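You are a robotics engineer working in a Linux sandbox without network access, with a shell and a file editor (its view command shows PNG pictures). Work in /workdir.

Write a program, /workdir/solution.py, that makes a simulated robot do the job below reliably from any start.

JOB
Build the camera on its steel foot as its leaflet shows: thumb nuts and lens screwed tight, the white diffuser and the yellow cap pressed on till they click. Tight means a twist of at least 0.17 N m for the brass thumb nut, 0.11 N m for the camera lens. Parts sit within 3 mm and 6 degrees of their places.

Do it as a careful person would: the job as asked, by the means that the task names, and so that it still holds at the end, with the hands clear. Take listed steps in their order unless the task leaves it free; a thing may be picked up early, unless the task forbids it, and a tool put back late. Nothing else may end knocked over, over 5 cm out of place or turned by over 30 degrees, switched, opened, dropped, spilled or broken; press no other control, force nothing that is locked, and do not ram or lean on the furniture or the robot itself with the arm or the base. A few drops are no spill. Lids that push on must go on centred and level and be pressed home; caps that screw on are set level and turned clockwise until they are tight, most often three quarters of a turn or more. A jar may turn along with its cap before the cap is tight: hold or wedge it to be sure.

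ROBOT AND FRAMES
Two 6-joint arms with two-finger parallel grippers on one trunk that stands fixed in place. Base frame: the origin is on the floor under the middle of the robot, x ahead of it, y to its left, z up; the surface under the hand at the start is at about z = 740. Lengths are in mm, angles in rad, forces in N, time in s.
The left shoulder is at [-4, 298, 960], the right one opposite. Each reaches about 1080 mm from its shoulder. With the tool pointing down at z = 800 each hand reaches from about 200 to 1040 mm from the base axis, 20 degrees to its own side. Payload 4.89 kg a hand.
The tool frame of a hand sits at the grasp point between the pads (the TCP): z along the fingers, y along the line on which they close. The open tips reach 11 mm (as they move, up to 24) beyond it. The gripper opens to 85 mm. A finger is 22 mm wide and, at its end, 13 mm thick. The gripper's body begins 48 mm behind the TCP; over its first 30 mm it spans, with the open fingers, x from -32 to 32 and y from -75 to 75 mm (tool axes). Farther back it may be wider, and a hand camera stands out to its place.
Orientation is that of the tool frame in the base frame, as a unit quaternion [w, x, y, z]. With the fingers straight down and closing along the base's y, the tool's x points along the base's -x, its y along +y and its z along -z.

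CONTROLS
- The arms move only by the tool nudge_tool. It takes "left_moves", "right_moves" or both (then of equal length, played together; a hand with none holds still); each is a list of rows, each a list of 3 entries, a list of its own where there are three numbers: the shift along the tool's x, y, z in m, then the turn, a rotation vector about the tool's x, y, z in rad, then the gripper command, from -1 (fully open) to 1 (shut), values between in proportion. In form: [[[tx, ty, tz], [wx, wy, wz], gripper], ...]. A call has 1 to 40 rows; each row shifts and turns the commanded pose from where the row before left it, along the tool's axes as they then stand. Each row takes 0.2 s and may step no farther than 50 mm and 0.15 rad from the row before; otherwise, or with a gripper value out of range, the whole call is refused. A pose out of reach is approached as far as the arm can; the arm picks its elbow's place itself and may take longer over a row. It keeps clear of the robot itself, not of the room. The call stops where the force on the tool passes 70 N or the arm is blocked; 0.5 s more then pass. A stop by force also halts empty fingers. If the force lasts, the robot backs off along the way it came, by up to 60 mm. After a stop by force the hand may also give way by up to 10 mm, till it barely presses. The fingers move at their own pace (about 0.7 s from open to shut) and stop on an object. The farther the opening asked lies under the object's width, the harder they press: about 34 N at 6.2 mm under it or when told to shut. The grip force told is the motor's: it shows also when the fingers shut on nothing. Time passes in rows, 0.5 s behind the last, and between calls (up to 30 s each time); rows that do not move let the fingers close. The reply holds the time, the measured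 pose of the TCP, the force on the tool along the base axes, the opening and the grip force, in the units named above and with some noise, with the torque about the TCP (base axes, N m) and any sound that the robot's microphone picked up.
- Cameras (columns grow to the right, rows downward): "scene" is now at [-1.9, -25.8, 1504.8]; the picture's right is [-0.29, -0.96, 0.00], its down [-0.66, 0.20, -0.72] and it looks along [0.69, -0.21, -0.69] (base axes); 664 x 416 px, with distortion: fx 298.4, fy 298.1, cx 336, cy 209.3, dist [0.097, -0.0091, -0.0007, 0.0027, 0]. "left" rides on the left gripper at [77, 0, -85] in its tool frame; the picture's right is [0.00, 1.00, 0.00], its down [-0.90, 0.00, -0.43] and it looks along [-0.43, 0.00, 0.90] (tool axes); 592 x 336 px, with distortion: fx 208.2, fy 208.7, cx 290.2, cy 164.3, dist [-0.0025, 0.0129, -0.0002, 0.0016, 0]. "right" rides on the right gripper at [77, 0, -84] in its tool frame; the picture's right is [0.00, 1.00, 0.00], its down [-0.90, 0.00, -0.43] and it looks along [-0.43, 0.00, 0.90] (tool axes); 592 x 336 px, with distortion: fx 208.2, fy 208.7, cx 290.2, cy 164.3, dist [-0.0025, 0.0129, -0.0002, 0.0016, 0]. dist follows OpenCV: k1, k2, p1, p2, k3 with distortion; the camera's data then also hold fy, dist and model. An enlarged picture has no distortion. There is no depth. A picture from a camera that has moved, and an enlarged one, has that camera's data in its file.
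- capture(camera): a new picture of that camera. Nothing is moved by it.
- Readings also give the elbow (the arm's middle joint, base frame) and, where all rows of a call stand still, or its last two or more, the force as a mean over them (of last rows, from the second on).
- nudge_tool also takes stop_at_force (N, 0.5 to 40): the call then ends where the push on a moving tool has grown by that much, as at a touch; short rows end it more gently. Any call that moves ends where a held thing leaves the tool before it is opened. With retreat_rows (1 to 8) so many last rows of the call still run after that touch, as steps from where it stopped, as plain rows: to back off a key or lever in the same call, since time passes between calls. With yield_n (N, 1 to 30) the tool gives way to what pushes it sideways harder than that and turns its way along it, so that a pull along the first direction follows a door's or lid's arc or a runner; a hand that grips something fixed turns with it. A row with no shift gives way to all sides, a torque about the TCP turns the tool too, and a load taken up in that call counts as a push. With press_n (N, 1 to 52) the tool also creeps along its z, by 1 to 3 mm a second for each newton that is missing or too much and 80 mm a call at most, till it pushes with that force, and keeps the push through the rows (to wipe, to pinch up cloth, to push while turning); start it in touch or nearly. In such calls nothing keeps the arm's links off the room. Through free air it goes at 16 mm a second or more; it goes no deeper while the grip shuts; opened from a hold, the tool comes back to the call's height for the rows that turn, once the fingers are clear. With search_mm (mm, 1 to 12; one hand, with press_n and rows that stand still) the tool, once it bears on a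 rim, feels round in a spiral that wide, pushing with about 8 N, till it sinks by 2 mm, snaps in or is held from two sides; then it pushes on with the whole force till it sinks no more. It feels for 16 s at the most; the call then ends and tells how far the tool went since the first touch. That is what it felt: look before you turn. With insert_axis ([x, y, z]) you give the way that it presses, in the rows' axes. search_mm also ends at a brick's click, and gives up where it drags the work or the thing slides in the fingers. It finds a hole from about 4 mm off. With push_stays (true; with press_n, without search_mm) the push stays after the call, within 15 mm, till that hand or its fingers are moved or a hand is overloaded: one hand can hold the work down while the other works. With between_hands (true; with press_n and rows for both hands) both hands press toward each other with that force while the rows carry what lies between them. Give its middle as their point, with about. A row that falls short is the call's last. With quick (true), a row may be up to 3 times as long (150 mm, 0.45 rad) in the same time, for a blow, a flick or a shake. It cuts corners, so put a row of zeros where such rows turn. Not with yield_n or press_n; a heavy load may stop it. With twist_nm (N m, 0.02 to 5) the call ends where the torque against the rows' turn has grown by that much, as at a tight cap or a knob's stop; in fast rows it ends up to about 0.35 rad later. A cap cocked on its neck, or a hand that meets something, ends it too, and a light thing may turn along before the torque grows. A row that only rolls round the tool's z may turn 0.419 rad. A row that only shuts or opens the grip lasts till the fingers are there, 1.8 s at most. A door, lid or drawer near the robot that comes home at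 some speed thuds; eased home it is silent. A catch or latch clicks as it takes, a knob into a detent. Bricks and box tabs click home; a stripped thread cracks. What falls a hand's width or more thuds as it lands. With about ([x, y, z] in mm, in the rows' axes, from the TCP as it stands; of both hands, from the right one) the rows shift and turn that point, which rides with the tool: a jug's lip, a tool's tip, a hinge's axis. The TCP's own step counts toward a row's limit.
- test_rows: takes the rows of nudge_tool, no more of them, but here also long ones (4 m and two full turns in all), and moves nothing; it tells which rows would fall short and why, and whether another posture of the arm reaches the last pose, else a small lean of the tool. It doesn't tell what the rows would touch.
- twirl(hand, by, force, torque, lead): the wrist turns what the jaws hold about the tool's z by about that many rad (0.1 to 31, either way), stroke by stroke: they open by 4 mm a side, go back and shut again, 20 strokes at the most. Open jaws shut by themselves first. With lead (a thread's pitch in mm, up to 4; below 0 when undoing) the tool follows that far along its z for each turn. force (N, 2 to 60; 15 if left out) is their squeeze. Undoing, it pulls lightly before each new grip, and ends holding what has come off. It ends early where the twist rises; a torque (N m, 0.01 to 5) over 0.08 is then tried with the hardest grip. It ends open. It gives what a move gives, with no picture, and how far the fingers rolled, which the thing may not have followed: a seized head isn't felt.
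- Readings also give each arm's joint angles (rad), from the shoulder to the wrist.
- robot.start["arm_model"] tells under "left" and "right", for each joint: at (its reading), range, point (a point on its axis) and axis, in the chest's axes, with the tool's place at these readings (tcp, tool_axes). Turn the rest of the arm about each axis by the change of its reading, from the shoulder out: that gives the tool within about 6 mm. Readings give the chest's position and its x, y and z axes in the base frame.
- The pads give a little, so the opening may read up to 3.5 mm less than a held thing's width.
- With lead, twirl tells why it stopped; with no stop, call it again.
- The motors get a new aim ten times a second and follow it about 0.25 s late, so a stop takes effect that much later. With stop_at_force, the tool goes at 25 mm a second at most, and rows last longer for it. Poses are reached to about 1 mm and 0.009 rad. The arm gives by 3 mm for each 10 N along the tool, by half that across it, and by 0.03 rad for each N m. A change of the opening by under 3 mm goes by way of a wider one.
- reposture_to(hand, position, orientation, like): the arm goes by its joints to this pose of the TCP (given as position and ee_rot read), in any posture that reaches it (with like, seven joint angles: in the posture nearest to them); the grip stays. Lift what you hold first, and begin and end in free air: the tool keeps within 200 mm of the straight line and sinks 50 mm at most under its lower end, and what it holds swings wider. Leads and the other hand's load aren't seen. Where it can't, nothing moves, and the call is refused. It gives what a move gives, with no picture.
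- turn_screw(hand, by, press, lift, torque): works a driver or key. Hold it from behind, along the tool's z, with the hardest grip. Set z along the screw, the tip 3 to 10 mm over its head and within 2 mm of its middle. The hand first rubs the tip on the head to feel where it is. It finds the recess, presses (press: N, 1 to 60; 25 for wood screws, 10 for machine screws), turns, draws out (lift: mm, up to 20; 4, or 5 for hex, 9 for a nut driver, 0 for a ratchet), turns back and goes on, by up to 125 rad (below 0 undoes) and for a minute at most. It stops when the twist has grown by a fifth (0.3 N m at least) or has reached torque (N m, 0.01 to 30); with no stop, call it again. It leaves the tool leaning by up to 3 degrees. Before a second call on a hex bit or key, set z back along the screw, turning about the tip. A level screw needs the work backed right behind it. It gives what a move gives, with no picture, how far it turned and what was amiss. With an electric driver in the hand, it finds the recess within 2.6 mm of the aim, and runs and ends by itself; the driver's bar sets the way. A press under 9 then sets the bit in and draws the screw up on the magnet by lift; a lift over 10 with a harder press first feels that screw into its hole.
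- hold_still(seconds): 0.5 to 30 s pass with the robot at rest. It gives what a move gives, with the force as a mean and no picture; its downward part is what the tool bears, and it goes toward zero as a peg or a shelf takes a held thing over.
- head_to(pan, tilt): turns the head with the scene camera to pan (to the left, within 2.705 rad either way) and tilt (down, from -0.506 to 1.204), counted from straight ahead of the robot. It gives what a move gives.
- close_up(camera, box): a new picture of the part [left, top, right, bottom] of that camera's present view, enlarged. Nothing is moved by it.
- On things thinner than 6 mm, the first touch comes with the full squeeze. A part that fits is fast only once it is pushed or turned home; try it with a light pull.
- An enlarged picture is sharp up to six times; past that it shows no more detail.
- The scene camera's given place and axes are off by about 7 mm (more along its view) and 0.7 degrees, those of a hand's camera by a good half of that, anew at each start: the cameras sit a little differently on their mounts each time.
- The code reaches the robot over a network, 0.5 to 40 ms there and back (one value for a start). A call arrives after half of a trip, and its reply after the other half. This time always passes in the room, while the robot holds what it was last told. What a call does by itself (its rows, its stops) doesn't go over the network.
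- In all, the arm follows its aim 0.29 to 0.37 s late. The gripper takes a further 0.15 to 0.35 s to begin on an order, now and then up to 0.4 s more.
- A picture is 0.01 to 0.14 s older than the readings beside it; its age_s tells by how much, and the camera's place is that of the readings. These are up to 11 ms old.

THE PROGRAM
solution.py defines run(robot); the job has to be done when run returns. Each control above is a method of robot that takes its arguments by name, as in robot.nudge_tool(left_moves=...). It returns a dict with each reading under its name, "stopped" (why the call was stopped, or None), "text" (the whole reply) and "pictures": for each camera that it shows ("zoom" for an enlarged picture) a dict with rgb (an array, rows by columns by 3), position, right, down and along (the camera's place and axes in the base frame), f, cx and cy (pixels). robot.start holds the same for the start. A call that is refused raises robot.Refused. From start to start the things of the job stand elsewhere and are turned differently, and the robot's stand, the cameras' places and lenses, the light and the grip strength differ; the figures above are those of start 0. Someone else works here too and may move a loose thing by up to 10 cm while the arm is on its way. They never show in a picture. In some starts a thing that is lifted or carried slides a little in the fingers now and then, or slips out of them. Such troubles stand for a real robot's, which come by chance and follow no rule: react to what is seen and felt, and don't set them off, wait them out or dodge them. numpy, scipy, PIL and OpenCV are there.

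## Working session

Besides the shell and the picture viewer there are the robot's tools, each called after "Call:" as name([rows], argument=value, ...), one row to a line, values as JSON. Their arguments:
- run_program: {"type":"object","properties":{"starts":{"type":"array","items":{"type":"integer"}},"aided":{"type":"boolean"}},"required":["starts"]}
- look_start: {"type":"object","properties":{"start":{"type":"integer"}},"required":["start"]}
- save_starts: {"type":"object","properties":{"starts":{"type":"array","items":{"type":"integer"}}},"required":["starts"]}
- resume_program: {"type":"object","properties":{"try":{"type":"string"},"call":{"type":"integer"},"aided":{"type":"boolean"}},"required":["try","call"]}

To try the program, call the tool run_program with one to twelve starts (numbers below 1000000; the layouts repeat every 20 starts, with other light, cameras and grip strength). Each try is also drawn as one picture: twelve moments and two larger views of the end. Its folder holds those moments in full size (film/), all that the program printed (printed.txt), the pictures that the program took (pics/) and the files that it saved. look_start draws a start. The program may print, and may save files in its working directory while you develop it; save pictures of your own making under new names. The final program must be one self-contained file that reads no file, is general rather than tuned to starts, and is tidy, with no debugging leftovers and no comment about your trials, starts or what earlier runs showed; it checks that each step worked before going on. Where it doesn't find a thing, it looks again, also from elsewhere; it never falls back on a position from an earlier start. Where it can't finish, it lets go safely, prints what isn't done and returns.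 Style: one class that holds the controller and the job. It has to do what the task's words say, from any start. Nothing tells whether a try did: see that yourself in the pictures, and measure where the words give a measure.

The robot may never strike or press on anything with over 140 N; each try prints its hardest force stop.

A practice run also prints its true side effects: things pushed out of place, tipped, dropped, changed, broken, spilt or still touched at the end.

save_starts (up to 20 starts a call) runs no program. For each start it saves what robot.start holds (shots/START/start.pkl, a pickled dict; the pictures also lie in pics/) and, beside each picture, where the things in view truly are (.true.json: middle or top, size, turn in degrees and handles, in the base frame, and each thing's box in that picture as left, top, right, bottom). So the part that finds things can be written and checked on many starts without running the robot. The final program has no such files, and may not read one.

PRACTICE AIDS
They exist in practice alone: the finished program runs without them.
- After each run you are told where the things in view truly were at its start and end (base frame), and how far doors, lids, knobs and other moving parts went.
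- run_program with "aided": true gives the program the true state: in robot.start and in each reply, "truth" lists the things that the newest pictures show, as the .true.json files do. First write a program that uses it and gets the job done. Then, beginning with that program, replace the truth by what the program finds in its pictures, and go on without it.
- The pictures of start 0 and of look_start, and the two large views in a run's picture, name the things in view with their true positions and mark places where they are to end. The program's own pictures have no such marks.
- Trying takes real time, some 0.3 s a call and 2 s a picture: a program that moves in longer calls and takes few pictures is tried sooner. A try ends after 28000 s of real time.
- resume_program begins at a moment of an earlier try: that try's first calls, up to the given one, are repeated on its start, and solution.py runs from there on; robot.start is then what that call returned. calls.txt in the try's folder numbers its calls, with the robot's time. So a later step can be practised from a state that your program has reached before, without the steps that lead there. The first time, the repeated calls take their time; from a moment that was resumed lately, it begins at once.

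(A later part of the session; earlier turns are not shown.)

```bash
cd /workdir; sed -n 421,818p src/c_job.py; cat src/d_run.py
```

```text
        The load is then taken to hang from their tips.
        """
        self.set_fingers(0)
        load, tips = self.load, apply(self.tool, np.array([0, 0, tip_depth(self.gap)]))
        if self.gap < 3 or min(gap_to(solid, unapply(self.foot.pose, tips)) for solid in self.stack().solids) < 8:
            return False
        top = apply(self.held_pose, hull_points(load.item.part.solids))[:, 2].max()
        load.pose = between(self.tool, pose_at([0, 0, tips[2] + 2 - top]) @ self.held_pose)
        load.width, load.item.moved = self.gap, True
        return True

    def set_aside(self):
        """Lays the load on a free spot, or looks for it if it has slipped out."""
        load, item, landed = self.load, self.load.item, False
        while not landed and (self.holds() or self.catches()):
            item.pose = self.held_pose
            stance = self.free_spot(load)
            if stance is None:
                raise RuntimeError(f'there is no free spot for the {item.part.name}')
            landed = self.carry(stance + [0, 0, 14, 0, 0])
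        if landed:
            self.lower(39, 1.0, 3)
        if not self.holds():
            print(f'The {item.part.name} slipped out of the fingers.')
        item.moved |= not (self.holds() and load.down is DOWN and abs(self.held_height) < 2.5)
        self.let_go(max(HOVER + 25, self.aim[2, 3] - TABLE + (60 if landed else 20)))
        item.pose = on_table(item.part, item.pose if item.moved else upright(item.pose))
        if item.moved:
            self.locate(item)

    # ------------------------------------------------------------ standing up what has fallen

    def turnings(self, item, floor):
        """Ways of gripping a fallen part so that it can be laid down on another side, as (cost, load, stance).

        The fingers stay over the level `floor`.
        """
        part, ways = item.part, []
        slopes = (1.05, 1.27) if part in (PROCESSOR, SENSOR) else (np.pi / 2,)
        downs = [DOWN] + [np.array([side * np.sin(slope), 0, -np.cos(slope)]) for slope in slopes for side in (-1, 1)]
        ways_up = [item.pose] + [flipped(part, item.pose)] * part.reversible
        for axis, width, patch in flanks_of(part):
            for pose in [pose for way_up in ways_up for pose in level_poses(part, way_up, axis)]:
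                lying = -np.round(pose[2, :3] / abs(pose[2, :3]).max() * 0.51)
                across = np.arctan2(-pose[0, axis], pose[1, axis])
                for heading, lean, down in product((across, across + np.pi), np.arange(-1.2, 0.9, 0.15),
                                                   [*downs, lying]):
                    tool = stance_pose(np.r_[apply(pose, part.middle), heading, lean])
                    inside = between(tool, pose)
                    later = inside[:3, :3] @ down
                    swing = np.arctan2(later[0], later[2])
                    if abs(later[1]) < 0.1 and -1.21 < swing < 1.2:
                        hull = apply(inside, hull_points(part.solids))
                        tip, cover = best_tip(apply(inside, patch), hull,
                                              [(-tool[2, :3], tool[2, 3] - floor), (later, (hull @ later).max())])
                        if cover > 3.5:
                            tool = tool @ pose_at(tip - [0, 0, tip_depth(width)])
                            cost = (8 * (down[2] + abs(down[1])) + 3 / cover + (lean + 0.1) ** 2 + (swing + 0.1) ** 2
                                    + 0.1 * abs(wrap(heading - stance_of(self.aim)[3])))
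                            ways.append((cost, Record(item=item, pose=between(tool, pose), width=width, down=down),
                                         stance_of(tool)))
        return ways

    def with_room(self, ways, skip):
        """Those ways of gripping for which the hand has room, the best first."""
        found = []
        for width in {load.width for _, load, _ in ways}:
            some = [way for way in ways if way[1].width == width]
            rooms = self.room_above(np.array([way[2] for way in some]), wide_for(width), HOVER, skip, levels=4)
            found += [(min(0.1 * room, 1.2) - cost, load, stance)
                      for room, (cost, load, stance) in zip(rooms, some) if room > 1]
        return ranked(found)

    def turn_up(self, item):
        """Takes a fallen part with a leaning hand and lays it down upright, or nearer to that, or in a better place."""
        floors, heights = [TABLE], apply(item.pose, hull_points(item.part.solids))[:, 2]
        if self.over_foot(middle_of(item), item.part.size):
            floors += list(np.linspace(heights.min(), heights.max(), 8)[1:-1])
        ways = [way for floor in floors for way in self.turnings(item, floor)]
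        righting = [way for way in ways if way[1].down[2] < max(-item.pose[2, 2] - 0.2, -0.99)]
        if self.with_room(righting, [other for other in self.items if not other.placed]):
            ways = righting
        free, refused = self.with_room(ways, [item]), []
        for _, load, stance in free:
            if sum(load.down is down for down in refused) < 6:
                if self.free_spot(load) is not None \
                        and self.travel(stance + [0, 0, HOVER, 0, 0], wide_for(load.width)):
                    return self.grip(load, stance) and self.set_aside()
                refused.append(load.down)
        self.make_room(item, lambda skip: len(self.with_room(ways, [item, *skip])) > len(free))

    # ------------------------------------------------------------ making room for the work

    def working_room(self, pose):
        """The least room that the upright hand has over the foot, were that at a pose."""
        places = apply(pose, np.array([(-STUD, 0, 65.0), (0, 0, 45.0), (STUD, 0, 65.0)]))
        stances = np.array([[*place, heading, 0] for place in places
                            for heading in np.linspace(-np.pi, np.pi, 12, endpoint=False)])
        return np.sort(self.clearance(stances, 33, self.items).reshape(3, -1))[:, 2].min()

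    def choose_lane(self):
        """How to slide the foot to where the arm has room: the shift, the lane it sweeps, and what is in that."""
        start, lanes = self.foot.pose[:3, 3], []
        spots = level_grid(self.bay, np.arange(80.0, 320, 10), np.arange(60.0, 400, 10), 0).reshape(-1, 3)
        for spot in sorted(spots, key=lambda spot: np.linalg.norm(spot - start)):
            way = spot - start
            poses = [pose_at(way) @ self.foot.pose, pose_at(spot, [0, 0, np.arctan2(way[1], way[0])])]
            if len(lanes) < 40 and min(self.working_room(pose) for pose in poses) > 10:
                lane = np.vstack([apply(pose, hull_points([box(150, 110, 0, 0)])) for pose in [self.foot.pose, *poses]])
                outline = cv2.convexHull(lane[:, :2].astype(np.float32))
                blocking = [item for item in self.items if not item.placed
                            and any(cv2.pointPolygonTest(outline, tuple(point[:2]), False) > 0
                                    for point in apply(item.pose, skin_of(item.part)))]
                lanes.append((way, lane, blocking))
        if not lanes:
            raise RuntimeError('the arm has no room to work on the bench')
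        return min(lanes, key=lambda lane: np.linalg.norm(lane[0]) + 30 * len(lane[2]))

    def draw_foot(self):
        """Slides the foot by a stud to where the arm has room over it, clearing its way first."""
        way, lane, blocking = self.choose_lane()
        self.clear_away(blocking, lane)
        start = self.foot.pose[:3, 3]
        studs = [self.foot.pose @ pose_at([x, 0, 0]) for x in (-STUD, STUD)]
        post = Record(part=POST, pose=max(studs, key=lambda pose: pose[:3, 3] @ way))
        stance, _ = self.choose_grasp(post)
        if stance is None:
            return self.make_room(post, lambda skip: self.choose_grasp(post, skip)[0] is not None)
        load = Record(item=post, pose=between(stance_pose(stance), post.pose), width=POST.width)
        if self.travel(stance + [0, 0, HOVER - POST.tip, 0, 0], wide_for(POST.width)) and self.all_in_place() \
                and self.grip(load, stance):
            self.move(pose_at(way) @ self.aim, 4, stop_at_force=25)
            self.ease()
            self.let_go(HOVER + 40)
            ahead = post.pose[:3, 3] - start - 0.7 * way
            self.foot.pose = pose_at([*post.pose[:2, 3], TABLE], [0, 0, np.arctan2(ahead[1], ahead[0])]) \
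                @ pose_at([-STUD, 0, 0])
        self.locate_stack()

    def make_working_room(self):
        for _ in range(6):
            if self.working_room(self.foot.pose) > 4:
                return
            self.draw_foot()
        raise RuntimeError('the steel foot lies where the arm has no room')

    def free_hemmed_parts(self, but):
        """Sets aside the standing parts at which the hand would have no room once the camera has grown."""
        loose = [item for item in self.items if not item.placed]
        for item in loose:
            if item is not but and on_its_base(item):
                way = self.grasps(item.part, item.pose, LEANS), wide_for(item.part.width), HOVER - item.part.tip, loose
                with self.camera_finished():
                    later = self.room_above(*way).max()
                if later < 5 and self.room_above(*way).max() > max(later, 0) + 2:
                    self.take(item)
                    self.set_aside()

    # ------------------------------------------------------------ building

    def holding_stances(self, pose, turns):
        """Stances that put the load at a pose, turned about its axis by each of `turns`."""
        return np.array([stance_of(pose @ pose_at(turn=[0, 0, turn]) @ np.linalg.inv(self.load.pose))
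                         for turn in turns])

    def choose_turn(self, step):
        """How to turn the load on its seat so that the hand has most room."""
        part = step.part
        turns = np.array(ENDWAYS) if part.grips else np.linspace(-np.pi, np.pi, 36, endpoint=False)
        stances = self.holding_stances(self.seat_of(step), turns)
        height = self.top() + 15 - step.seat
        far = self.room_above(stances, part.width + 9, height, self.stacked())
        near = self.room_above(stances, part.width + 9, height)
        cost = (0.3 * abs(wrap(stances[:, 3] - stance_of(self.aim)[3]))
                - np.minimum(near, 8) - 0.3 * np.minimum(far, 25))
        return turns[cost.argmin()]

    def check_load(self):
        """Measures how the load sits in the fingers, where it may have slid; tells whether it shows."""
        part, others = self.load.item.part, self.bodies([self.load.item])
        view = self.close_view(part, self.held_pose, 16)
        start, sinks = view.tool @ self.load.pose, range(0, 19, 3)

        def fit(starts, spread):
            return best_of(fit_edges([view], part, pose, np.array(spread), 1.3, others, view.tool)[::-1]
                           for pose in starts)

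        share, pose = fit([pose_at(sink * DOWN) @ start for sink in sinks], [0, 1, 5, 0, 0, 0])
        if -3.5 < start[2, 3] - pose[2, 3] < 1.6:
            share, pose = fit([start], [1, 1, 0, 0, 0, 0])
        for turns in ([0], [-0.2, 0.2]):
            if share < 0.72:
                tries = [snap(view, part, view.tool @ pose_at([0, 0, sink], [0, turn, 0]) @ self.load.pose, 4, others)
                         for sink in sinks for turn in turns]
                better = fit(tries, [2, 0.3, 2, 0, 0.1 * any(turns), 0])
                share, pose = better if better[0] > share + 0.12 else (share, pose)
        if share > 0.5:
            self.load.pose = between(view.tool, pose)
        return share > 0.5

    def stays_over(self, height):
        """Whether the load is held up over a height, once a look has told that it has not just slid."""
        if self.holds() and self.held_height > height:
            self.ease()
            self.check_load()
        return self.holds() and self.held_height > height

    def feed(self, step):
        """Lowers the load from just over the part that takes it; tells whether it gets to its rest."""
        touched = self.lower(8.5, 0.7)
        for feeling in ({}, {'search_mm': 3.5}):
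            if touched and self.stays_over(step.entry - 1.7):
                self.send([self.aim] * 3, press_n=9, insert_axis=(-self.aim[2, :3]).tolist(), **feeling)
                self.ease()
        for force in (6, 8, 11, 14):
            left = self.held_height - step.rest
            if not self.holds() or self.held_height > step.entry - 1.7:
                break
            if left < 8 or not self.lower(left - 4, 3, force):
                self.lower(self.held_height - step.rest + 9, 0.7, force)
            if not self.stays_over(step.rest + 1.3):
                return self.holds()
        return False

    def put(self, step):
        """Carries the load over its seat and lowers it till it rests; tells whether it does."""
        for _ in range(3):
            turn = self.choose_turn(step)
            stance = self.holding_stances(self.seat_of(step), [turn])[0]
            if not (self.carry_low(stance + [0, 0, self.top() + 14 - step.seat, 0, 0]) and self.check_load()):
                return False
            if not self.measure_stack([self.close_view(self.stack(), self.foot.pose, 0)], ignored=1.0):
                self.locate_stack()
                continue
            goal = self.seat_of(step) @ pose_at([0, 0, -step.seat], [0, 0, turn]) @ np.linalg.inv(self.load.pose)
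            if self.top() - step.entry > 5:
                self.settle(pose_at([0, 0, self.top() + 3]) @ goal, 1.0, 2)
                self.lower(self.held_height - step.entry - 3, 3)
            if self.held_height < step.entry + 20 and self.holds():
                self.settle(pose_at([0, 0, step.entry + 2.5]) @ goal)
                if self.feed(step):
                    return True
            if not self.holds():
                return False
            self.lift_off()
        return False

    def lift_off(self):
        """Draws the load straight up off the camera, without pulling hard."""
        for _ in range(4):
            self.ease()
            if not self.rise(self.top() + 8 - self.held_height, 2, stop_at_force=7) or not self.holds():
                return
        raise RuntimeError(f'the {self.load.item.part.name} is stuck')

    def twist_holds(self, torque):
        """Shuts the fingers and turns on in small steps; tells whether the twist gets to `torque`."""
        self.set_fingers(0)
        twists = [0.0]
        while len(twists) < 15 and min(twists[-2:]) < torque:
            self.send([self.aim @ pose_at(turn=[0, 0, 0.02])])
            twists.append(self.reading[self.hand + '_wrist_torque'][2])
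        return min(twists[-2:]) >= torque

    def centre_on(self, step, height):
        """Puts the open fingers upright round a step's part."""
        pose = pose_at([0, 0, height - step.seat]) @ self.seat_of(step)
        self.settle(stance_pose(self.grasp_like(step.part, pose, np.r_[stance_of(self.aim)[:4], 0])), 0.5, 3)
        self.load.pose = between(self.tool, pose)

    def screw(self, step):
        """Turns the part in the fingers down its thread; tells whether it got tight."""
        height, dragged = step.rest, (self.held_pose - self.seat_of(step))[:2, 3]
        if np.linalg.norm(dragged) > 2:
            self.follow_foot(pose_at([*dragged, 0]) @ self.foot.pose)
        self.set_fingers(step.part.width + 9)
        self.centre_on(step, height)
        for _ in range(6):
            self.reading = self.robot.twirl(hand=self.hand, by=14.0, force=15, torque=1.5 * step.torque, lead=PITCH)
            stopped, self.aim, self.opening = self.reading['stopped'], self.tool, self.gap
            height = max(height - self.reading['fingers rolled'] * PITCH / (2 * np.pi), step.seat)
            self.centre_on(step, height)
            if stopped and self.twist_holds(1.4 * step.torque):
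                return True
        return False

    def clicked(self):
        return self.sounds[-1:] in (['snap'], ['click'])

    def press(self):
        """Pushes the part in the fingers on till it clicks, but not so hard that they slide."""
        for force in (10, 13, 16):
            if not self.clicked():
                self.lower(9, 0.5, force)

    def press_home(self, item):
        """Presses a ring or a cap down with the fingertips."""
        top = item.part.solids[0]
        opening = 2 * top.bore + 3 if top.bore else 12
        stance = np.r_[item.pose[:3, 3] + [0, 0, top.z1 + tip_depth(opening) + 5], stance_of(self.aim)[3], 0]
        self.set_fingers(opening)
        self.settle(stance_pose(np.r_[stance[:2], self.aim[2, 3], stance[3:]]), 0.6, 3)
        self.move(stance_pose(stance), 5, stop_at_force=8)
        self.lower(20, 0.7, 24)
        self.rise(TABLE + self.top() + 40 - self.aim[2, 3], 10)

    def inspect(self, item, step):
        """Looks at a part that has been let go; tells whether it sits in its place.

        Where the pictures are unclear, a part that has got tight or has clicked counts as seated.
        """
        part = item.part
        self.measure_stack([self.close_view(self.stack(), self.foot.pose, 0)], ignored=0.5)
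        seat, others = self.seat_of(step), self.near_bodies(item)
        pose, share = fit_edges([self.close_view(part, seat, 14)], part, seat, lying_spread(part), 1.5, others)
        if share < 0.5 or np.linalg.norm(pose[:3, 3] - seat[:3, 3]) > 1.5:
            item.pose = seat
            views = self.views_round(apply(seat, hull_points(part.solids)))
            self.measure_stack(views)
            seat, spread = self.seat_of(step), np.array([2, 2, 2, 0.05, 0.05, 0.05 * bool(part.grips)])
            lifts = np.linspace(0, step.entry - step.seat, 2 + int(step.entry - step.seat) // 4)
            share, pose = best_of(fit_edges(views, part, pose_at([0, 0, lift]) @ seat, spread, 2.5, others)[::-1]
                                  for lift in lifts)
        if share < 0.45:
            item.pose = seat
            return bool(step.torque or step.click)
        item.pose = upright(pose)
        return np.linalg.norm(pose[:3, 3] - seat[:3, 3]) < 2.2 and tilt_of(pose) < 0.06

    def fasten(self, item, step):
        """Screws or presses on the part that rests in its place, as the step asks, and lets go of it."""
        if step.torque and not self.screw(step):
            raise RuntimeError(f'the {item.part.name} does not get tight')
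        if step.click:
            self.press()
        self.let_go(max(self.top(), step.seat + item.part.height) + 40)
        for _ in range(2):
            if step.click and not self.clicked():
                self.press_home(item)
        if step.click and not self.clicked():
            raise RuntimeError(f'the {item.part.name} does not click')

    def fell_into_place(self, item, step):
        """Whether a part that needs no fastening has slipped out of the fingers onto its seat."""
        off = middle_of(item) - apply(self.seat_of(step), item.part.middle)
        return not (step.torque or step.click) and np.linalg.norm(off) < 6 and tilt_of(item.pose) < 0.15

    def do(self, step):
        """Carries out a step of the leaflet, trying again where it goes wrong."""
        self.step, item = step, self.loose(step.part)[0]
        for _ in range(12):
            if len(self.stacked()) == 1:
                self.make_working_room()
            self.free_hemmed_parts(item)
            direct = self.take(item)
            if item.pose[2, 3] > TABLE + 5:
                self.lift_off()
            self.sounds = []
            if direct and self.put(step):
                self.fasten(item, step)
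            else:
                self.set_aside()
                if not self.fell_into_place(item, step):
                    continue
            item.placed = self.inspect(item, step)
            if item.placed:
                return
            if step.torque or step.click:
                break
            item.moved = True
        raise RuntimeError(f'the {item.part.name} does not go into its place')

    def withdraw(self):
        """Sets down what is in the fingers, lets go and takes the hand clear."""
        with suppress(RuntimeError, self.robot.Refused):
            if self.holds() and self.load.item.part is not POST:
                self.set_aside()
        with suppress(self.robot.Refused):
            if self.holds():
                self.lower(self.held_height + 10, 2, 4)
            self.set_fingers(self.gap + 9)
            self.rise(max(TABLE + 220 - self.aim[2, 3], 0), stop_at_force=15)

    def build(self):
        """Does the whole job, and tells what is left where it cannot."""
        left = list(STEPS)
        try:
            self.find_bay()
            self.survey()
            self.locate_stack()
            while left:
                self.do(left[0])
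                left.pop(0)
            print('The camera is built.')
        except (RuntimeError, self.robot.Refused) as trouble:
            print(f'Stopped: {trouble}. Not fitted: {", ".join(step.part.name for step in left)}.')
        finally:
            self.withdraw()


def run(robot):
    CameraBuilder(robot).build()
```

```bash
cd /workdir; cat src/b_control.py; cat dev/hook.py dev/r_all.py
```

```text
class CameraBuilder:
    """Drives one arm with its hand camera, and builds the camera with it."""

    def __init__(self, robot):
        self.robot = robot
        self.reading = robot.start
        self.bay = None
        self.items = []
        self.foot = self.load = self.step = None
        self.unseen = [UNSEEN]
        self.camera_fix, self.head_fix = np.eye(4), None
        self.sounds = []
        self.vouched = []
        self.kept_free = []
        self.blocked = []
        self.use_hand('left')

    # ------------------------------------------------------------ the arm

    def use_hand(self, hand):
        self.hand = hand
        self.aim, self.doubt = self.tool, 0.3
        self.opening = FULL_OPENING
        model = self.robot.start['arm_model'][hand]
        joints, left = np.array(model['point']), np.array(model['axis'][1])

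        def in_plane(a, b):
            return np.linalg.norm(np.cross(joints[a] - joints[b], left))

        self.arm = Record(base=joints[0] + self.robot.start['chest position'],
                          offset=(joints[5] - joints[0]) @ left, upper=in_plane(3, 1),
                          fore=in_plane(4, 3), wrist=np.hypot(*(joints[6] - joints[5])[:2]),
                          tool=joints[5, 2] - model['tcp'][2])

    @property
    def tool(self):
        w, x, y, z = self.reading[self.hand + '_ee_rot']
        return pose_at(self.reading[self.hand + '_position'], Rotation.from_quat([x, y, z, w]).as_rotvec())

    @property
    def gap(self):
        """The measured opening of the fingers."""
        return self.reading[self.hand + '_opening']

    @property
    def push(self):
        """The force on the tool."""
        return np.array(self.reading[self.hand + '_force'])

    def send(self, poses, opening=None, **options):
        """Steps the commanded pose through `poses`; returns why the arm stopped, or None."""
        if opening is not None:
            self.opening = float(np.clip(opening, 0, FULL_OPENING))
        rows, length = [], 0.0
        for pose in poses:
            step = between(self.aim, pose)
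            rows.append([(step[:3, 3] / 1000).round(7).tolist(), turn_of(step).round(7).tolist(),
                         1 - 2 * self.opening / FULL_OPENING])
            self.aim, length = pose, length + np.linalg.norm(step[:3, 3])
        for first in range(0, len(rows), 40):
            self.reading = self.robot.nudge_tool(**{self.hand + '_moves': rows[first:first + 40]}, **options)
            self.sounds += re.findall('snap|click|pop', str(self.reading.get('heard')))
            if self.reading['stopped']:
                break
        self.doubt += 0.1 + (0.004 * length) ** 2
        self.track(bool(self.reading['stopped'] or options))
        return self.reading['stopped']

    def track(self, lost):
        """Draws the idea of the commanded pose toward the measured one."""
        error = between(self.aim, self.tool)
        if lost or np.linalg.norm(error[:3, 3]) > 5:
            self.aim, self.doubt = self.tool, 0.3
        else:
            share = self.doubt / (self.doubt + 0.3)
            self.aim = self.aim @ pose_at(share * error[:3, 3], 0.4 * turn_of(error))
            self.doubt *= 1 - share

    def line_to(self, pose, step=35.0):
        way, turn = pose[:3, 3] - self.aim[:3, 3], turn_of(between(self.aim, pose))
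        count = int(max(np.linalg.norm(way) / step, np.linalg.norm(turn) / 0.14)) + 1
        return [pose_at(way * share) @ self.aim @ pose_at(turn=turn * share)
                for share in np.arange(1, count + 1) / count]

    def move(self, pose, step=35.0, **options):
        return self.send(self.line_to(pose, step), **options)

    def rise(self, height, step=20.0, **options):
        return self.move(pose_at([0, 0, height]) @ self.aim, step, **options)

    def lower(self, depth, step, force=6.0):
        """Goes straight down by `depth` or till a touch; tells whether it touched."""
        return bool(self.rise(-depth, step, stop_at_force=force))

    def ease(self):
        """Gives way to what pushes on the hand."""
        for _ in range(3):
            if np.linalg.norm(self.push) > 3:
                self.move(pose_at(self.push * [0.1, 0.1, 0.25]) @ self.aim)

    def set_fingers(self, opening):
        self.send([self.aim], opening)

    def settle(self, pose, within=0.35, tries=6):
        """Goes to a pose and corrects the arm's small misses across the vertical."""
        for _ in range(tries):
            self.move(pose)
            miss = self.tool[:3, 3] - pose[:3, 3]
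            if np.hypot(*miss[:2]) < within and abs(miss[2]) < 2 * within + 0.1 \
                    and np.linalg.norm(turn_of(between(pose, self.tool))) < 0.008:
                break

    def arm_balls(self, stances):
        """Balls that fill the arm at each stance, and how well it reaches there."""
        arm, axes = self.arm, stance_axes(stances)
        third = stances[:, :3] - arm.tool * axes[..., 2]
        x, y = (third - arm.base)[:, :2].T
        bearing = np.arctan2(y, x) - np.arcsin(np.clip(arm.offset / np.hypot(x, y), -1, 1))
        ahead = np.c_[np.cos(bearing), np.sin(bearing), 0 * bearing]
        left = np.cross([0, 0, 1], ahead)
        link = np.cross(axes[..., 2], left)
        link /= np.linalg.norm(link, axis=1, keepdims=True)
        second = third - arm.wrist * link
        first = second - arm.offset * left
        out, up = ((first - arm.base) * ahead).sum(1), first[:, 2] - arm.base[2]
        span = np.hypot(out, up)
        slope = np.arctan2(up, out) + np.arccos(np.clip(
            (arm.upper ** 2 + span ** 2 - arm.fore ** 2) / (2 * arm.upper * span), -1, 1))
        elbow = arm.base + arm.upper * (ahead * np.cos(slope)[:, None] + np.outer(np.sin(slope), [0, 0, 1]))
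        roll = np.arctan2((axes[..., 1] * link).sum(1), -(axes[..., 0] * link).sum(1))
        centres = [third, second, first, elbow] + [first + s * (elbow - first) for s in (0.2, 0.4, 0.6, 0.8)]
        reach = np.minimum.reduce([arm.upper + arm.fore - 5 - span, span - 200, 200 * (2.97 - abs(roll))])
        return np.stack(centres, 1), np.array([68, 68, 75, 92, 52, 52, 52, 60.0]), reach, bearing

    def whole_arm(self):
        """Centres and radii of balls that amply fill the arm as it stands, from the shoulder to the fingertips."""
        (centres,), radii, _, (bearing,) = self.arm_balls(stance_of(self.tool)[None])
        aside, hand = self.arm.offset * np.array([-np.sin(bearing), np.cos(bearing), 0]), gripper_balls(self.gap)
        upper, elbow = np.linspace(self.arm.base, centres[3], 9) + aside, centres[3] + np.outer([0.6, 1.2], aside)
        return (np.vstack([centres, upper, elbow, apply(self.tool, hand[:, :3])]),
                np.r_[radii, [55] * 9, 70, 70, hand[:, 3]] + 12)

    def clearance(self, stances, opening, skip=(), load=None):
        """The least room at each stance between arm, hand and load and all else (or the reach left)."""
        stances = np.atleast_2d(stances)
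        balls = gripper_balls(opening)
        bulky = balls[:, 3] > 10
        if load is not None:
            rims = apply(load.pose, skin_of(load.item.part))
            balls = np.vstack([balls, np.c_[rims, np.full(len(rims), 4.0)]])
            bulky = np.r_[bulky, np.zeros(len(rims), bool)]
        centres, radii, reach, _ = self.arm_balls(stances)
        centres = np.concatenate(
            [stances[:, None, :3] + balls[:, :3] @ stance_axes(stances).swapaxes(1, 2), centres], 1)
        bulky, radii = np.r_[bulky, np.ones(len(radii), bool)], np.r_[balls[:, 3], radii]
        local = unapply(self.bay, centres)
        u, v, z = np.moveaxis(local, -1, 0)
        leaflet = (LEAFLET_U + LEAFLET_SLOPE * z - u) / np.hypot(1, LEAFLET_SLOPE)
        gaps = np.minimum.reduce([WALL_V - v, leaflet, np.where(bulky, z, np.inf)]
                                 + [gap_to(solid, local) for solid in FURNITURE + self.unseen])
        low = z - radii < 170
        for item in self.items:
            if not among(item, skip) and (load is None or item is not load.item):
                near = low & (np.hypot(*np.moveaxis(centres[..., :2] - item.pose[:2, 3], -1, 0))
                              < item.part.radius + radii + 40)
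                points = unapply(item.pose, centres[near])
                gaps[near] = np.minimum.reduce([gaps[near]] + [gap_to(s, points) for s in item.part.solids])
        return np.minimum((gaps - radii).min(1), reach + 10 * (reach > 0))

    def unwound(self, stance):
        """The stance with its heading counted as the wrist can reach it."""
        bearing = self.arm_balls(stance[None])[3][0]
        return np.r_[stance[:3], bearing + wrap(stance[3] - bearing), stance[4]]

    def ways_to(self, start, goal):
        """Corners of ways between two stances, the low and direct ones first."""
        lowest, extra = min(start[2], goal[2]), []
        if self.load:
            hull = apply(self.load.pose, hull_points(self.load.item.part.solids))
            leans = np.linspace([0, 0, 0, *start[3:]], [0, 0, 0, *goal[3:]], 5)
            lowest = max(lowest, TABLE + 13 - (stance_axes(leans)[:, 2] @ hull.T).min())
            extra = [goal[2] + height for height in (5, 12, 22) if goal[2] > lowest + 35]
        heights = sorted([lowest + height for height in (0, 10, 20, 35, 55, 80, 115, 160, 220)] + extra)
        lifted = []
        for end in (start, goal):
            above = np.array([np.r_[end[:2], max(end[2], height), end[3:]] for height in heights])
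            within = np.flatnonzero(self.arm_balls(above)[2] > 0)
            lifted.append(above[np.minimum(range(len(heights)), within[-1] if len(within) else 0)])
        for up, down in zip(*lifted):
            yield [start, up, down, goal]
        hubs = [apply(self.bay, np.array([u, v, 0.0]))[:2] for u, v in ((220, 250), (120, 150), (-60, 120))]
        for (up, down, height), hub in product(zip(*lifted, heights), hubs):
            turns = np.linspace(start[3], goal[3], 11)
            yield [start, up, np.r_[hub, height, turns[5], (start[4] + goal[4]) / 2], down, goal]
            yield [start, up, np.r_[hub, height, turns[1], start[4]], np.r_[hub, height, turns[9], goal[4]], down, goal]
            yield [start, up, *(np.r_[hub, height, turns[i], 0] for i in (2, 8)), down, goal]

    def route(self, goal):
        """The first clear way to a stance, else the least narrow one; None if all are blocked."""
        ends = np.array([self.unwound(stance_of(self.aim)), self.unwound(goal)])
        opening = self.gap if self.load else self.opening
        rooms = self.clearance(ends, opening, load=self.load)
        best, best_room = None, -4.0
        for corners in self.ways_to(*ends):
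            path = stances_along(corners, 12.0, 0.08)
            wanted = np.minimum.reduce([room + 0.3 * np.linalg.norm((path - end) * [1, 1, 0, 100, 100], axis=1) - 1
                                        for room, end in zip(rooms, ends)]).clip(max=10)
            room = (self.clearance(path, opening, load=self.load) - wanted).min()
            if room >= 0:
                return corners
            if room > best_room:
                best, best_room = corners, room
        return best

    def travel(self, goal, opening=None):
        """Goes to a stance along a clear way; tells whether it got there."""
        if opening is not None and opening < self.opening - 1:
            self.set_fingers(opening)
        corners = self.route(goal)
        if corners is None:
            return False
        path = stances_along(corners, *((20.0, 0.1) if self.load else (36.0, 0.13)))
        stopped = self.send([stance_pose(stance) for stance in path[1:]])
        if opening is not None and opening > self.opening + 1 and not stopped:
            self.set_fingers(opening)
        return not stopped and np.linalg.norm(self.tool[:3, 3] - goal[:3]) < 8

    def draw_back(self):
        """Pulls the hand up and back toward its own shoulder, out of the other's way."""
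        out = (self.tool[:3, 3] - self.arm.base)[:2]
        place = self.arm.base[:2] + out * min(1.0, 380 / np.linalg.norm(out))
        self.move(pose_at(np.r_[place, TABLE + 360] - self.tool[:3, 3]) @ self.tool, 45)

    # ------------------------------------------------------------ looking

    def view_of(self, picture):
        """A view from the hand's camera, placed by the tool's reading and the calibration."""
        view = make_view(picture)
        view.tool = self.tool
        view.tool[:3, :3] = view.pose[:3, :3] @ CAMERA_AXES.T
        view.told[:3, 3] = apply(view.tool, CAMERA_PLACE)
        view.pose = view.told @ self.camera_fix
        view.hand = [(gripper_solids(self.gap), view.tool, 1.0)]
        return view

    def picture(self, points, margin=8.0):
        """An enlarged picture from the hand's camera that takes in the given points."""
        lens = self.robot.start['pictures'][self.hand]
        mount = pose_at(CAMERA_PLACE)
        mount[:3, :3] = CAMERA_AXES
        whole = Record(pose=self.tool @ mount @ self.camera_fix, f=lens['f'],
                       centre=np.array([lens['cx'], lens['cy']]))
        size = np.array(lens['rgb'].shape[1::-1])
        pixels = np.clip(project(whole, points), 0, size)
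        border = margin * whole.f / np.linalg.norm(points.mean(0) - whole.pose[:3, 3])
        half = size / 2 * np.clip(((np.ptp(pixels, axis=0) + 2 * border) / size).max(), 1 / 6, 0.9)
        middle = np.clip((pixels.min(0) + pixels.max(0)) / 2, half, size - half)
        window = np.r_[middle - half, middle + half].round().astype(int).tolist()
        return self.view_of(self.robot.close_up(camera=self.hand, box=window)['pictures']['zoom'])

    def look_from(self, point, distance, heading, slant=0.25):
        """Puts the camera where it looks down on a point, as near to the heading as it can."""
        grid = np.meshgrid(heading + np.linspace(-np.pi, np.pi, 24, endpoint=False),
                           [-0.6, -0.4, -0.2, 0, 0.2, 0.4, 0.6], [1, 1.2, 1.45, 1.75])
        headings, leans, farther = (g.ravel() for g in grid)
        stances = np.c_[np.zeros((len(leans), 3)), headings, leans]
        sights = CAMERA_PLACE + np.outer(distance * farther, [-np.sin(slant), 0, np.cos(slant)])
        stances[:, :3] = point - np.einsum('nij,nj->ni', stance_axes(stances), sights)
        cost = 0.4 * abs(headings - heading) + 1.5 * abs(leans) + abs(leans + slant) + 2 * farther
        cost[self.clearance(stances, self.gap, load=self.load) < 14] = np.inf
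        return any(self.travel(stances[i]) for i in np.argsort(cost)[:4] if cost[i] < np.inf)

    def bodies(self, but=()):
        """The known things that may hide others."""
        return [(item.part.solids, self.held_pose if self.load and item is self.load.item else item.pose, 0.5)
                for item in self.items if not among(item, but)]

    def near_bodies(self, item):
        return [body for body in self.bodies([item]) if np.linalg.norm(body[1][:2, 3] - item.pose[:2, 3]) < 150]
< truncated lines 282-290 >
...d in ('right', 'left'):
            if self.bay is None:
                self.use_hand(hand)
                self.draw_back()
                views.append(self.view_of(self.robot.capture(camera=hand)['pictures'][hand]))
                views.append(make_view(self.robot.capture(camera='scene')['pictures']['scene']))
                self.bay = find_tape(views[:-1]) if find_tape(views[:-1]) is not None else find_tape(views)
        if self.bay is None:
            raise RuntimeError("the kit's place on the bench was not found")
        middle, distances = apply(self.bay, np.array([120.0, 230.0, 0.0])), {}
        for hand in ('left', 'right'):
            self.use_hand(hand)
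            distances[hand] = np.linalg.norm(middle - self.arm.base)
        self.use_hand(max(distances, key=distances.get))
        self.draw_back()
        self.use_hand(min(distances, key=distances.get))

    def scan(self, turn):
        """Pictures of the whole bay, each from another side."""
        for index, (u, v) in enumerate([(80, 30), (300, 30), (300, 215), (300, 395), (90, 395), (90, 215)]):
            point = apply(self.bay, np.array([u, v, 0.0]))
            heading = yaw_of(self.bay) + turn + (-1.6, -0.4, 1.0, 0.3, 1.7, 2.8)[index]
            if self.look_from(point, 300, heading):
                yield self.picture(point + hull_points([tube(150, 0, 0)]), 0)

    def sightings(self, views, part):
        """Places where a part shows in the views, the surest first, as (score, pose)."""
        found = []
        for view in views:
            found += search_foot(view, self.bay, self.bodies(self.of_kind(FOOT))) if part is FOOT \
                else search_part(view, part, self.bay)
        found, places = ranked(found), []
        for score, pose in found:
            if all(np.linalg.norm(pose[:3, 3] - other[:3, 3]) > 12 + part.radius for _, other in places):
                same = [s for s, other in found if np.linalg.norm(pose[:3, 3] - other[:3, 3]) < 16]
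                places.append((score + 0.15 * sum(same[1:3]), pose))
        return ranked(place for place in places if place[0] > 0.36)

    def of_kind(self, part):
        return [item for item in self.items if item.part is part]

    def is_free(self, part, pose, but=None):
        """Whether no other known thing stands at a place."""
        return all(gap_to(item.part.solids[0], unapply(item.pose, pose[:3, 3] + [0, 0, 1])) > 0.4 * part.width
                   for item in self.items if item is not but)

    def take_stock(self, views):
        """Enters the parts that the views show; tells whether all are there."""
        self.items = []
        for parts in (KINDS[1:], KINDS[:1]):
            found = [(score, part, pose) for part in parts for score, pose in self.sightings(views, part)]
            for _, part, pose in ranked(found):
                if len(self.of_kind(part)) < part.count and self.is_free(part, pose):
                    self.items.append(Record(part=part, pose=pose, placed=False, moved=False))
        return len(self.items) == sum(part.count for part in KINDS)

    def calibrate(self, views, reach):
        """Fits the camera's true seat on the hand, along with all parts, to views from many sides."""
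        items = [item for item in self.items if item.part is not FOOT]
        pairs = [(view, i) for view in views for i, item in enumerate(items)
                 if in_picture(view, project(view, item.pose[:3, 3]), 0)]
        seen = {}
        for index, near in enumerate(np.geomspace(reach, 0.7, 12)):
            matrix = np.diag(np.r_[[0.04] * 3, [5e3] * 3, np.tile([0.01, 0.01, 20], len(items))])
            vector = np.zeros(len(matrix))
            vector[:6] = -matrix[:6, :6] @ np.r_[self.camera_fix[:3, 3], turn_of(self.camera_fix)]
            for number, (view, i) in enumerate(pairs):
                item = items[i]
                if index in (0, 6):
                    seen[number] = edges_seen(view, item.part, item.pose, self.near_bodies(item))
                terms = edge_terms(view, item.part, item.pose, near, seen[number])
                if terms and (index < 8 or support(terms) > 0.5):
                    slopes = np.c_[terms.camera, terms.part[:, :2], terms.part[:, 5] * bool(item.part.grips)]
                    where = np.r_[0:6, 6 + 3 * i:9 + 3 * i]
                    weighted = slopes.T * trust(terms, near)
                    matrix[np.ix_(where, where)] += weighted @ slopes
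                    vector[where] += weighted @ terms.off
            step = np.linalg.solve(matrix, vector)
            self.camera_fix = self.camera_fix @ pose_at(step[:3], step[3:6])
            for item, (x, y, yaw) in zip(items, step[6:].reshape(-1, 3)):
                item.pose = item.pose @ pose_at([x, y, 0], [0, 0, yaw])
            for view in views:
                view.pose = view.told @ self.camera_fix

    def roughly_calibrate(self, views):
        """A first fit of the camera's seat, from where the brightly coloured parts show in each view."""
        rows, offsets = [np.zeros((1, 6))], [0.0]
        for part in (PROCESSOR, SENSOR, HOUSING, NUT, FILTER, FOCUS, CAP):
            found = [(view, pose[:3, 3] + [0, 0, part.height / 2])
                     for view in views for score, pose in colour_patches(view, part, self.bay)
                     if score > 0.6 and in_picture(view, project(view, apply(pose, hull_points(part.solids)))).all()]
            while found:
                same = [np.linalg.norm(place - found[0][1]) < 32 for _, place in found]
                slopes, places = [], []
                for view, place in compress(found, same):
                    ray, axes = place - view.pose[:3, 3], view.pose[:3, :3]
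                    slopes.append(np.c_[np.eye(2), -ray[:2] / ray[2]] @ np.c_[axes, np.cross(axes.T, ray).T])
                    places.append(place[:2])
                rows.append(np.vstack(np.array(slopes) - np.mean(slopes, axis=0)))
                offsets.append((np.mean(places, axis=0) - np.array(places)).ravel())
                found = list(compress(found, np.logical_not(same)))
        rows, offsets, step = np.vstack(rows), np.hstack(offsets), np.zeros(6)
        for scale in (8, 3, 1.5):
            weighted = rows.T / (1 + ((rows @ step - offsets) / scale) ** 2)
            step = np.linalg.solve(weighted @ rows + np.diag([0.04] * 3 + [1e4] * 3), weighted @ offsets)
        self.camera_fix = self.camera_fix @ pose_at(step[:3], step[3:])
        for view in views:
            view.pose = view.told @ self.camera_fix

    def survey(self):
        """Finds all parts, and calibrates the hand's camera on them."""
        views = []
        for turn in (0.0, 1.3, -1.3):
            views += self.scan(turn)
            self.roughly_calibrate(views)
            if self.take_stock(views):
                break
        else:
            missing = [part.name for part in KINDS if len(self.of_kind(part)) < part.count]
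            raise RuntimeError('not found on the bench: ' + ', '.join(missing))
        self.calibrate(views, 3.0)
        self.unseen = []
        middle = apply(self.bay, np.array([100.0, 150.0, 0.0]))
        crisp = [item for item in self.items if item.part in (PROCESSOR, SENSOR, FOCUS, DIFFUSER, CAP, NUT)]
        target = min(crisp, key=lambda item: np.linalg.norm(item.pose[:3, 3] - middle))
        for turn, slant in ((2.1, 0.55), (0.0, 0.2), (-2.1, 0.5)):
            if self.look_from(target.pose[:3, 3], 165, yaw_of(self.bay) + turn, slant):
                views.append(self.picture(apply(target.pose, hull_points(target.part.solids)), 14))
        self.calibrate(views, 1.8)
        bay = find_tape(views)
        if bay is not None and np.linalg.norm(bay[:3, 3] - self.bay[:3, 3]) < 40:
            self.bay = bay
        self.foot = self.of_kind(FOOT)[0]
        self.foot.placed = True
        self.foot.pose, _ = fit_edges(views, FOOT, self.foot.pose, lying_spread(FOOT), 3, self.bodies([self.foot]))


# ---- development hooks
import pickle, time, traceback, sys
np.set_printoptions(precision=2, suppress=True, linewidth=170)
TRUE = dict(zip(['camera foot','processor board','brass spacer','sensor board','camera housing','brass thumb nut','colour filter','camera lens','focus ring','light ring','diffuser ring','dust cap'], KINDS))
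class Spy:
    def __init__(s, robot):
        s._r = robot; s.start = robot.start; s.Refused = getattr(robot, 'Refused', Exception); s.truth = robot.start.get('truth'); s.n = 0; s.calls = []
    def __getattr__(s, name):
        f = getattr(s._r, name)
        def call(**k):
            r = f(**k); s.n += 1
            if 'left the tool' in str(r['stopped']): TRACE.append('c%d SLIP at %s t%.0f %s' % (s.n, r[[a for a in k if 'moves' in a][0][:-6] + '_position'] if name == 'nudge_tool' else name, r['time_s'], r['stopped'][:20]))
            if r.get('truth'): s.truth = r['truth']
            if k.get('search_mm') or name == 'twirl' or r.get('heard'): TRACE.append('c%d %s %s' % (s.n, name, r['text'].split('head pan')[1][22:].replace('\n', '|')[:300]))
            s.calls.append((s.n, name, k, {a: b for a, b in r.items() if a not in ('pictures', 'truth')}))
            return r
        return call
class Dev(CameraBuilder):
    pics = None
    def __init__(self, robot):
        super().__init__(Spy(robot))
    def view_of(self, picture):
        if self.pics is None: self.pics = []
        view = super().view_of(picture)
        view.index = len(self.pics)
        self.pics.append(dict(pic=picture, hand=self.hand, reading={k: v for k, v in self.reading.items() if k.startswith(self.hand)}, fix=self.camera_fix, tag='c%d %s' % (self.robot.n, sys._getframe(2).f_code.co_name), bay=self.bay,
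                              items=[(KINDS.index(i.part) if i.part in KINDS else -1, i.pose, i.placed) for i in self.items], truth=self.robot.truth,
                              load=self.load and (KINDS.index(self.load.item.part), self.load.pose)))
        return view
    def dump(self):
        pickle.dump(self.pics, open('log.pkl', 'wb'))
        pickle.dump(self.robot.calls, open('calls.pkl', 'wb'))
        pickle.dump(self.__dict__.get('overs'), open('overs.pkl', 'wb'))
def fmt(x):
    if isinstance(x, Record):
        if hasattr(x, 'solids'): return x.name
        if hasattr(x, 'entry'): return 'step:' + x.part.name
        if hasattr(x, 'placed'): return '%s@%s' % (x.part.name, fmt(x.pose))
        if hasattr(x, 'rgb'): return 'v%d' % x.index
        return 'rec'
    if isinstance(x, np.ndarray) and x.shape == (4, 4): return '<%.1f %.1f %.1f>' % tuple(x[:3, 3])
    if isinstance(x, (list, tuple)): return '[' + ','.join(fmt(y) for y in x) + ']'
    if isinstance(x, float): return '%.2f' % x
    return str(x)
TRACE = []
def trace(name, state=False):
    if not hasattr(CameraBuilder, name): return
    f = getattr(CameraBuilder, name)
    def g(self, *a, **k):
        head = '%s(%s)' % (name, ','.join([fmt(x) for x in a] + ['%s=%s' % (n, fmt(x)) for n, x in k.items()]))
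        r = f(self, *a, **k)
        line = 'c%d %s -> %s' % (self.robot.n, head, fmt(r))
        if state:
            R = self.reading; h = self.hand
            line += ' F%s gap %.1f' % (R[h + '_force'], self.gap) + (' T%s' % R[h + '_wrist_torque'] if name == 'twist_holds' else '')
            if self.load: line += ' held ' + fmt(self.held_pose[:3, 3] - [0, 0, TABLE])
            if R.get('heard'): line += ' HEARD %s' % R['heard']
            if R['stopped']: line += ' STOP' + ('' if 'force on the tool changed' in R['stopped'] else ' ' + R['stopped'][:150])
            if name == 'check_load' and self.robot.truth and self.load:
                line += ' TRUE ' + str([(t['centre'], t['tilt']) for t in self.robot.truth if TRUE.get(t['name']) is self.load.item.part and t['centre'][2] > 790])
        TRACE.append(line); return r
    setattr(Dev, name, g)
Dev.prepare = lambda self: (self.find_bay(), self.survey(), self.locate_stack())
for n in 'examine turn_up make_room measure locate locate_stack set_aside put screw inspect draw_foot press_home lift_off'.split(): trace(n)
for n in 'lower grip twist_holds feed check_load carry'.split(): trace(n, True)
_fit = fit_edges
def fit_edges(*a, **k):
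    r = _fit(*a, **k)
    name = sys._getframe(1).f_code.co_name
    if name in ('measure', 'measure_stack', 'check_load', 'inspect'):
        d = between(a[2], r[0]); TRACE.append('   %s %s share %.2f moved %.2f %.2f %.2f yaw %.3f' % (name, fmt(a[0]), r[1], *d[:3, 3], yaw_of(d)))
    return r
_ff = fit_freely
def fit_freely(*a):
    r = _ff(*a); TRACE.append('   free %s %s tilt %.0f share %.2f' % (fmt(a[0]), fmt(apply(r[0], a[1].middle)), np.degrees(tilt_of(r[0])), r[1])); return r
def checkpoint(b, tag):
    d = {k: v for k, v in b.__dict__.items() if k not in ('robot', 'pics', 'points', 'overs')}
    b.__dict__.setdefault('points', []).append((b.robot.n, b.reading['time_s'], tag, pickle.dumps((d, b.robot.start))))
    TRACE.append('== c%d t%.0f %s' % (b.robot.n, b.reading['time_s'], tag))
def restore(robot, path):
    pts = pickle.load(open(path + '/points.pkl', 'rb'))
    n, t, tag, blob = min(pts, key=lambda p: abs(p[1] - robot.start['time_s']))
    d, start = pickle.loads(blob)
    b = Dev.__new__(Dev); b.robot = Spy(robot); b.robot.start = start; b.robot.n = n; b.__dict__.update(d)
    b.points = [p for p in pts if p[0] < n]
    for i in b.items: i.part = [k for k in KINDS if k.name == i.part.name][0]
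    return b, tag
def finish_dev(b):
    b.dump(); pickle.dump(b.__dict__.get('points'), open('points.pkl', 'wb')); open('trace.txt', 'w').write('\n'.join(TRACE) + '\n')

_shows = shows
def shows(view, part, pose, bay, others):
    r = _shows(view, part, pose, bay, others)
    c = slide_stencil(view, *colour_maps(view, part, bay), part, pose, 6)[0] if part.tint else 0
    if c < 0.45 or not r:
        TRACE.append('   shows %s col %.2f edge %.2f %s' % (part.name, c, fit_edges([view], part, snap(view, part, pose, 5, others), lying_spread(part), 2.5, others)[1], r))
    SHOWN.append(part.name)
    return r
SHOWN = []
_overview = CameraBuilder.overview
def overview(self):
    v = _overview(self)
    self.__dict__.setdefault('overs', []).append(dict(n=self.robot.n, rgb=v.rgb.astype('f2'), pose=v.pose, f=v.f, centre=v.centre, bay=self.bay, tool=self.tool, items=[(KINDS.index(i.part), i.pose, i.placed) for i in self.items]))
    return v
Dev.overview = overview
_aip = CameraBuilder.all_in_place
def all_in_place(self):
    SHOWN.clear(); r = _aip(self); TRACE.append('c%d all_in_place %s checked %d of %d' % (self.robot.n, r, len(SHOWN), sum(on_its_base(i) for i in self.items))); return r
Dev.all_in_place = all_in_place
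_do = Dev.do
def do(self, step):
    checkpoint(self, [i for i, s in enumerate(STEPS) if s is step][0]); return _do(self, step)
Dev.do = do
def run(robot):
    b = Dev(robot)
    try: b.build()
    except Exception: print(traceback.format_exc()[-500:]); TRACE.append(traceback.format_exc())
    finish_dev(b)
```

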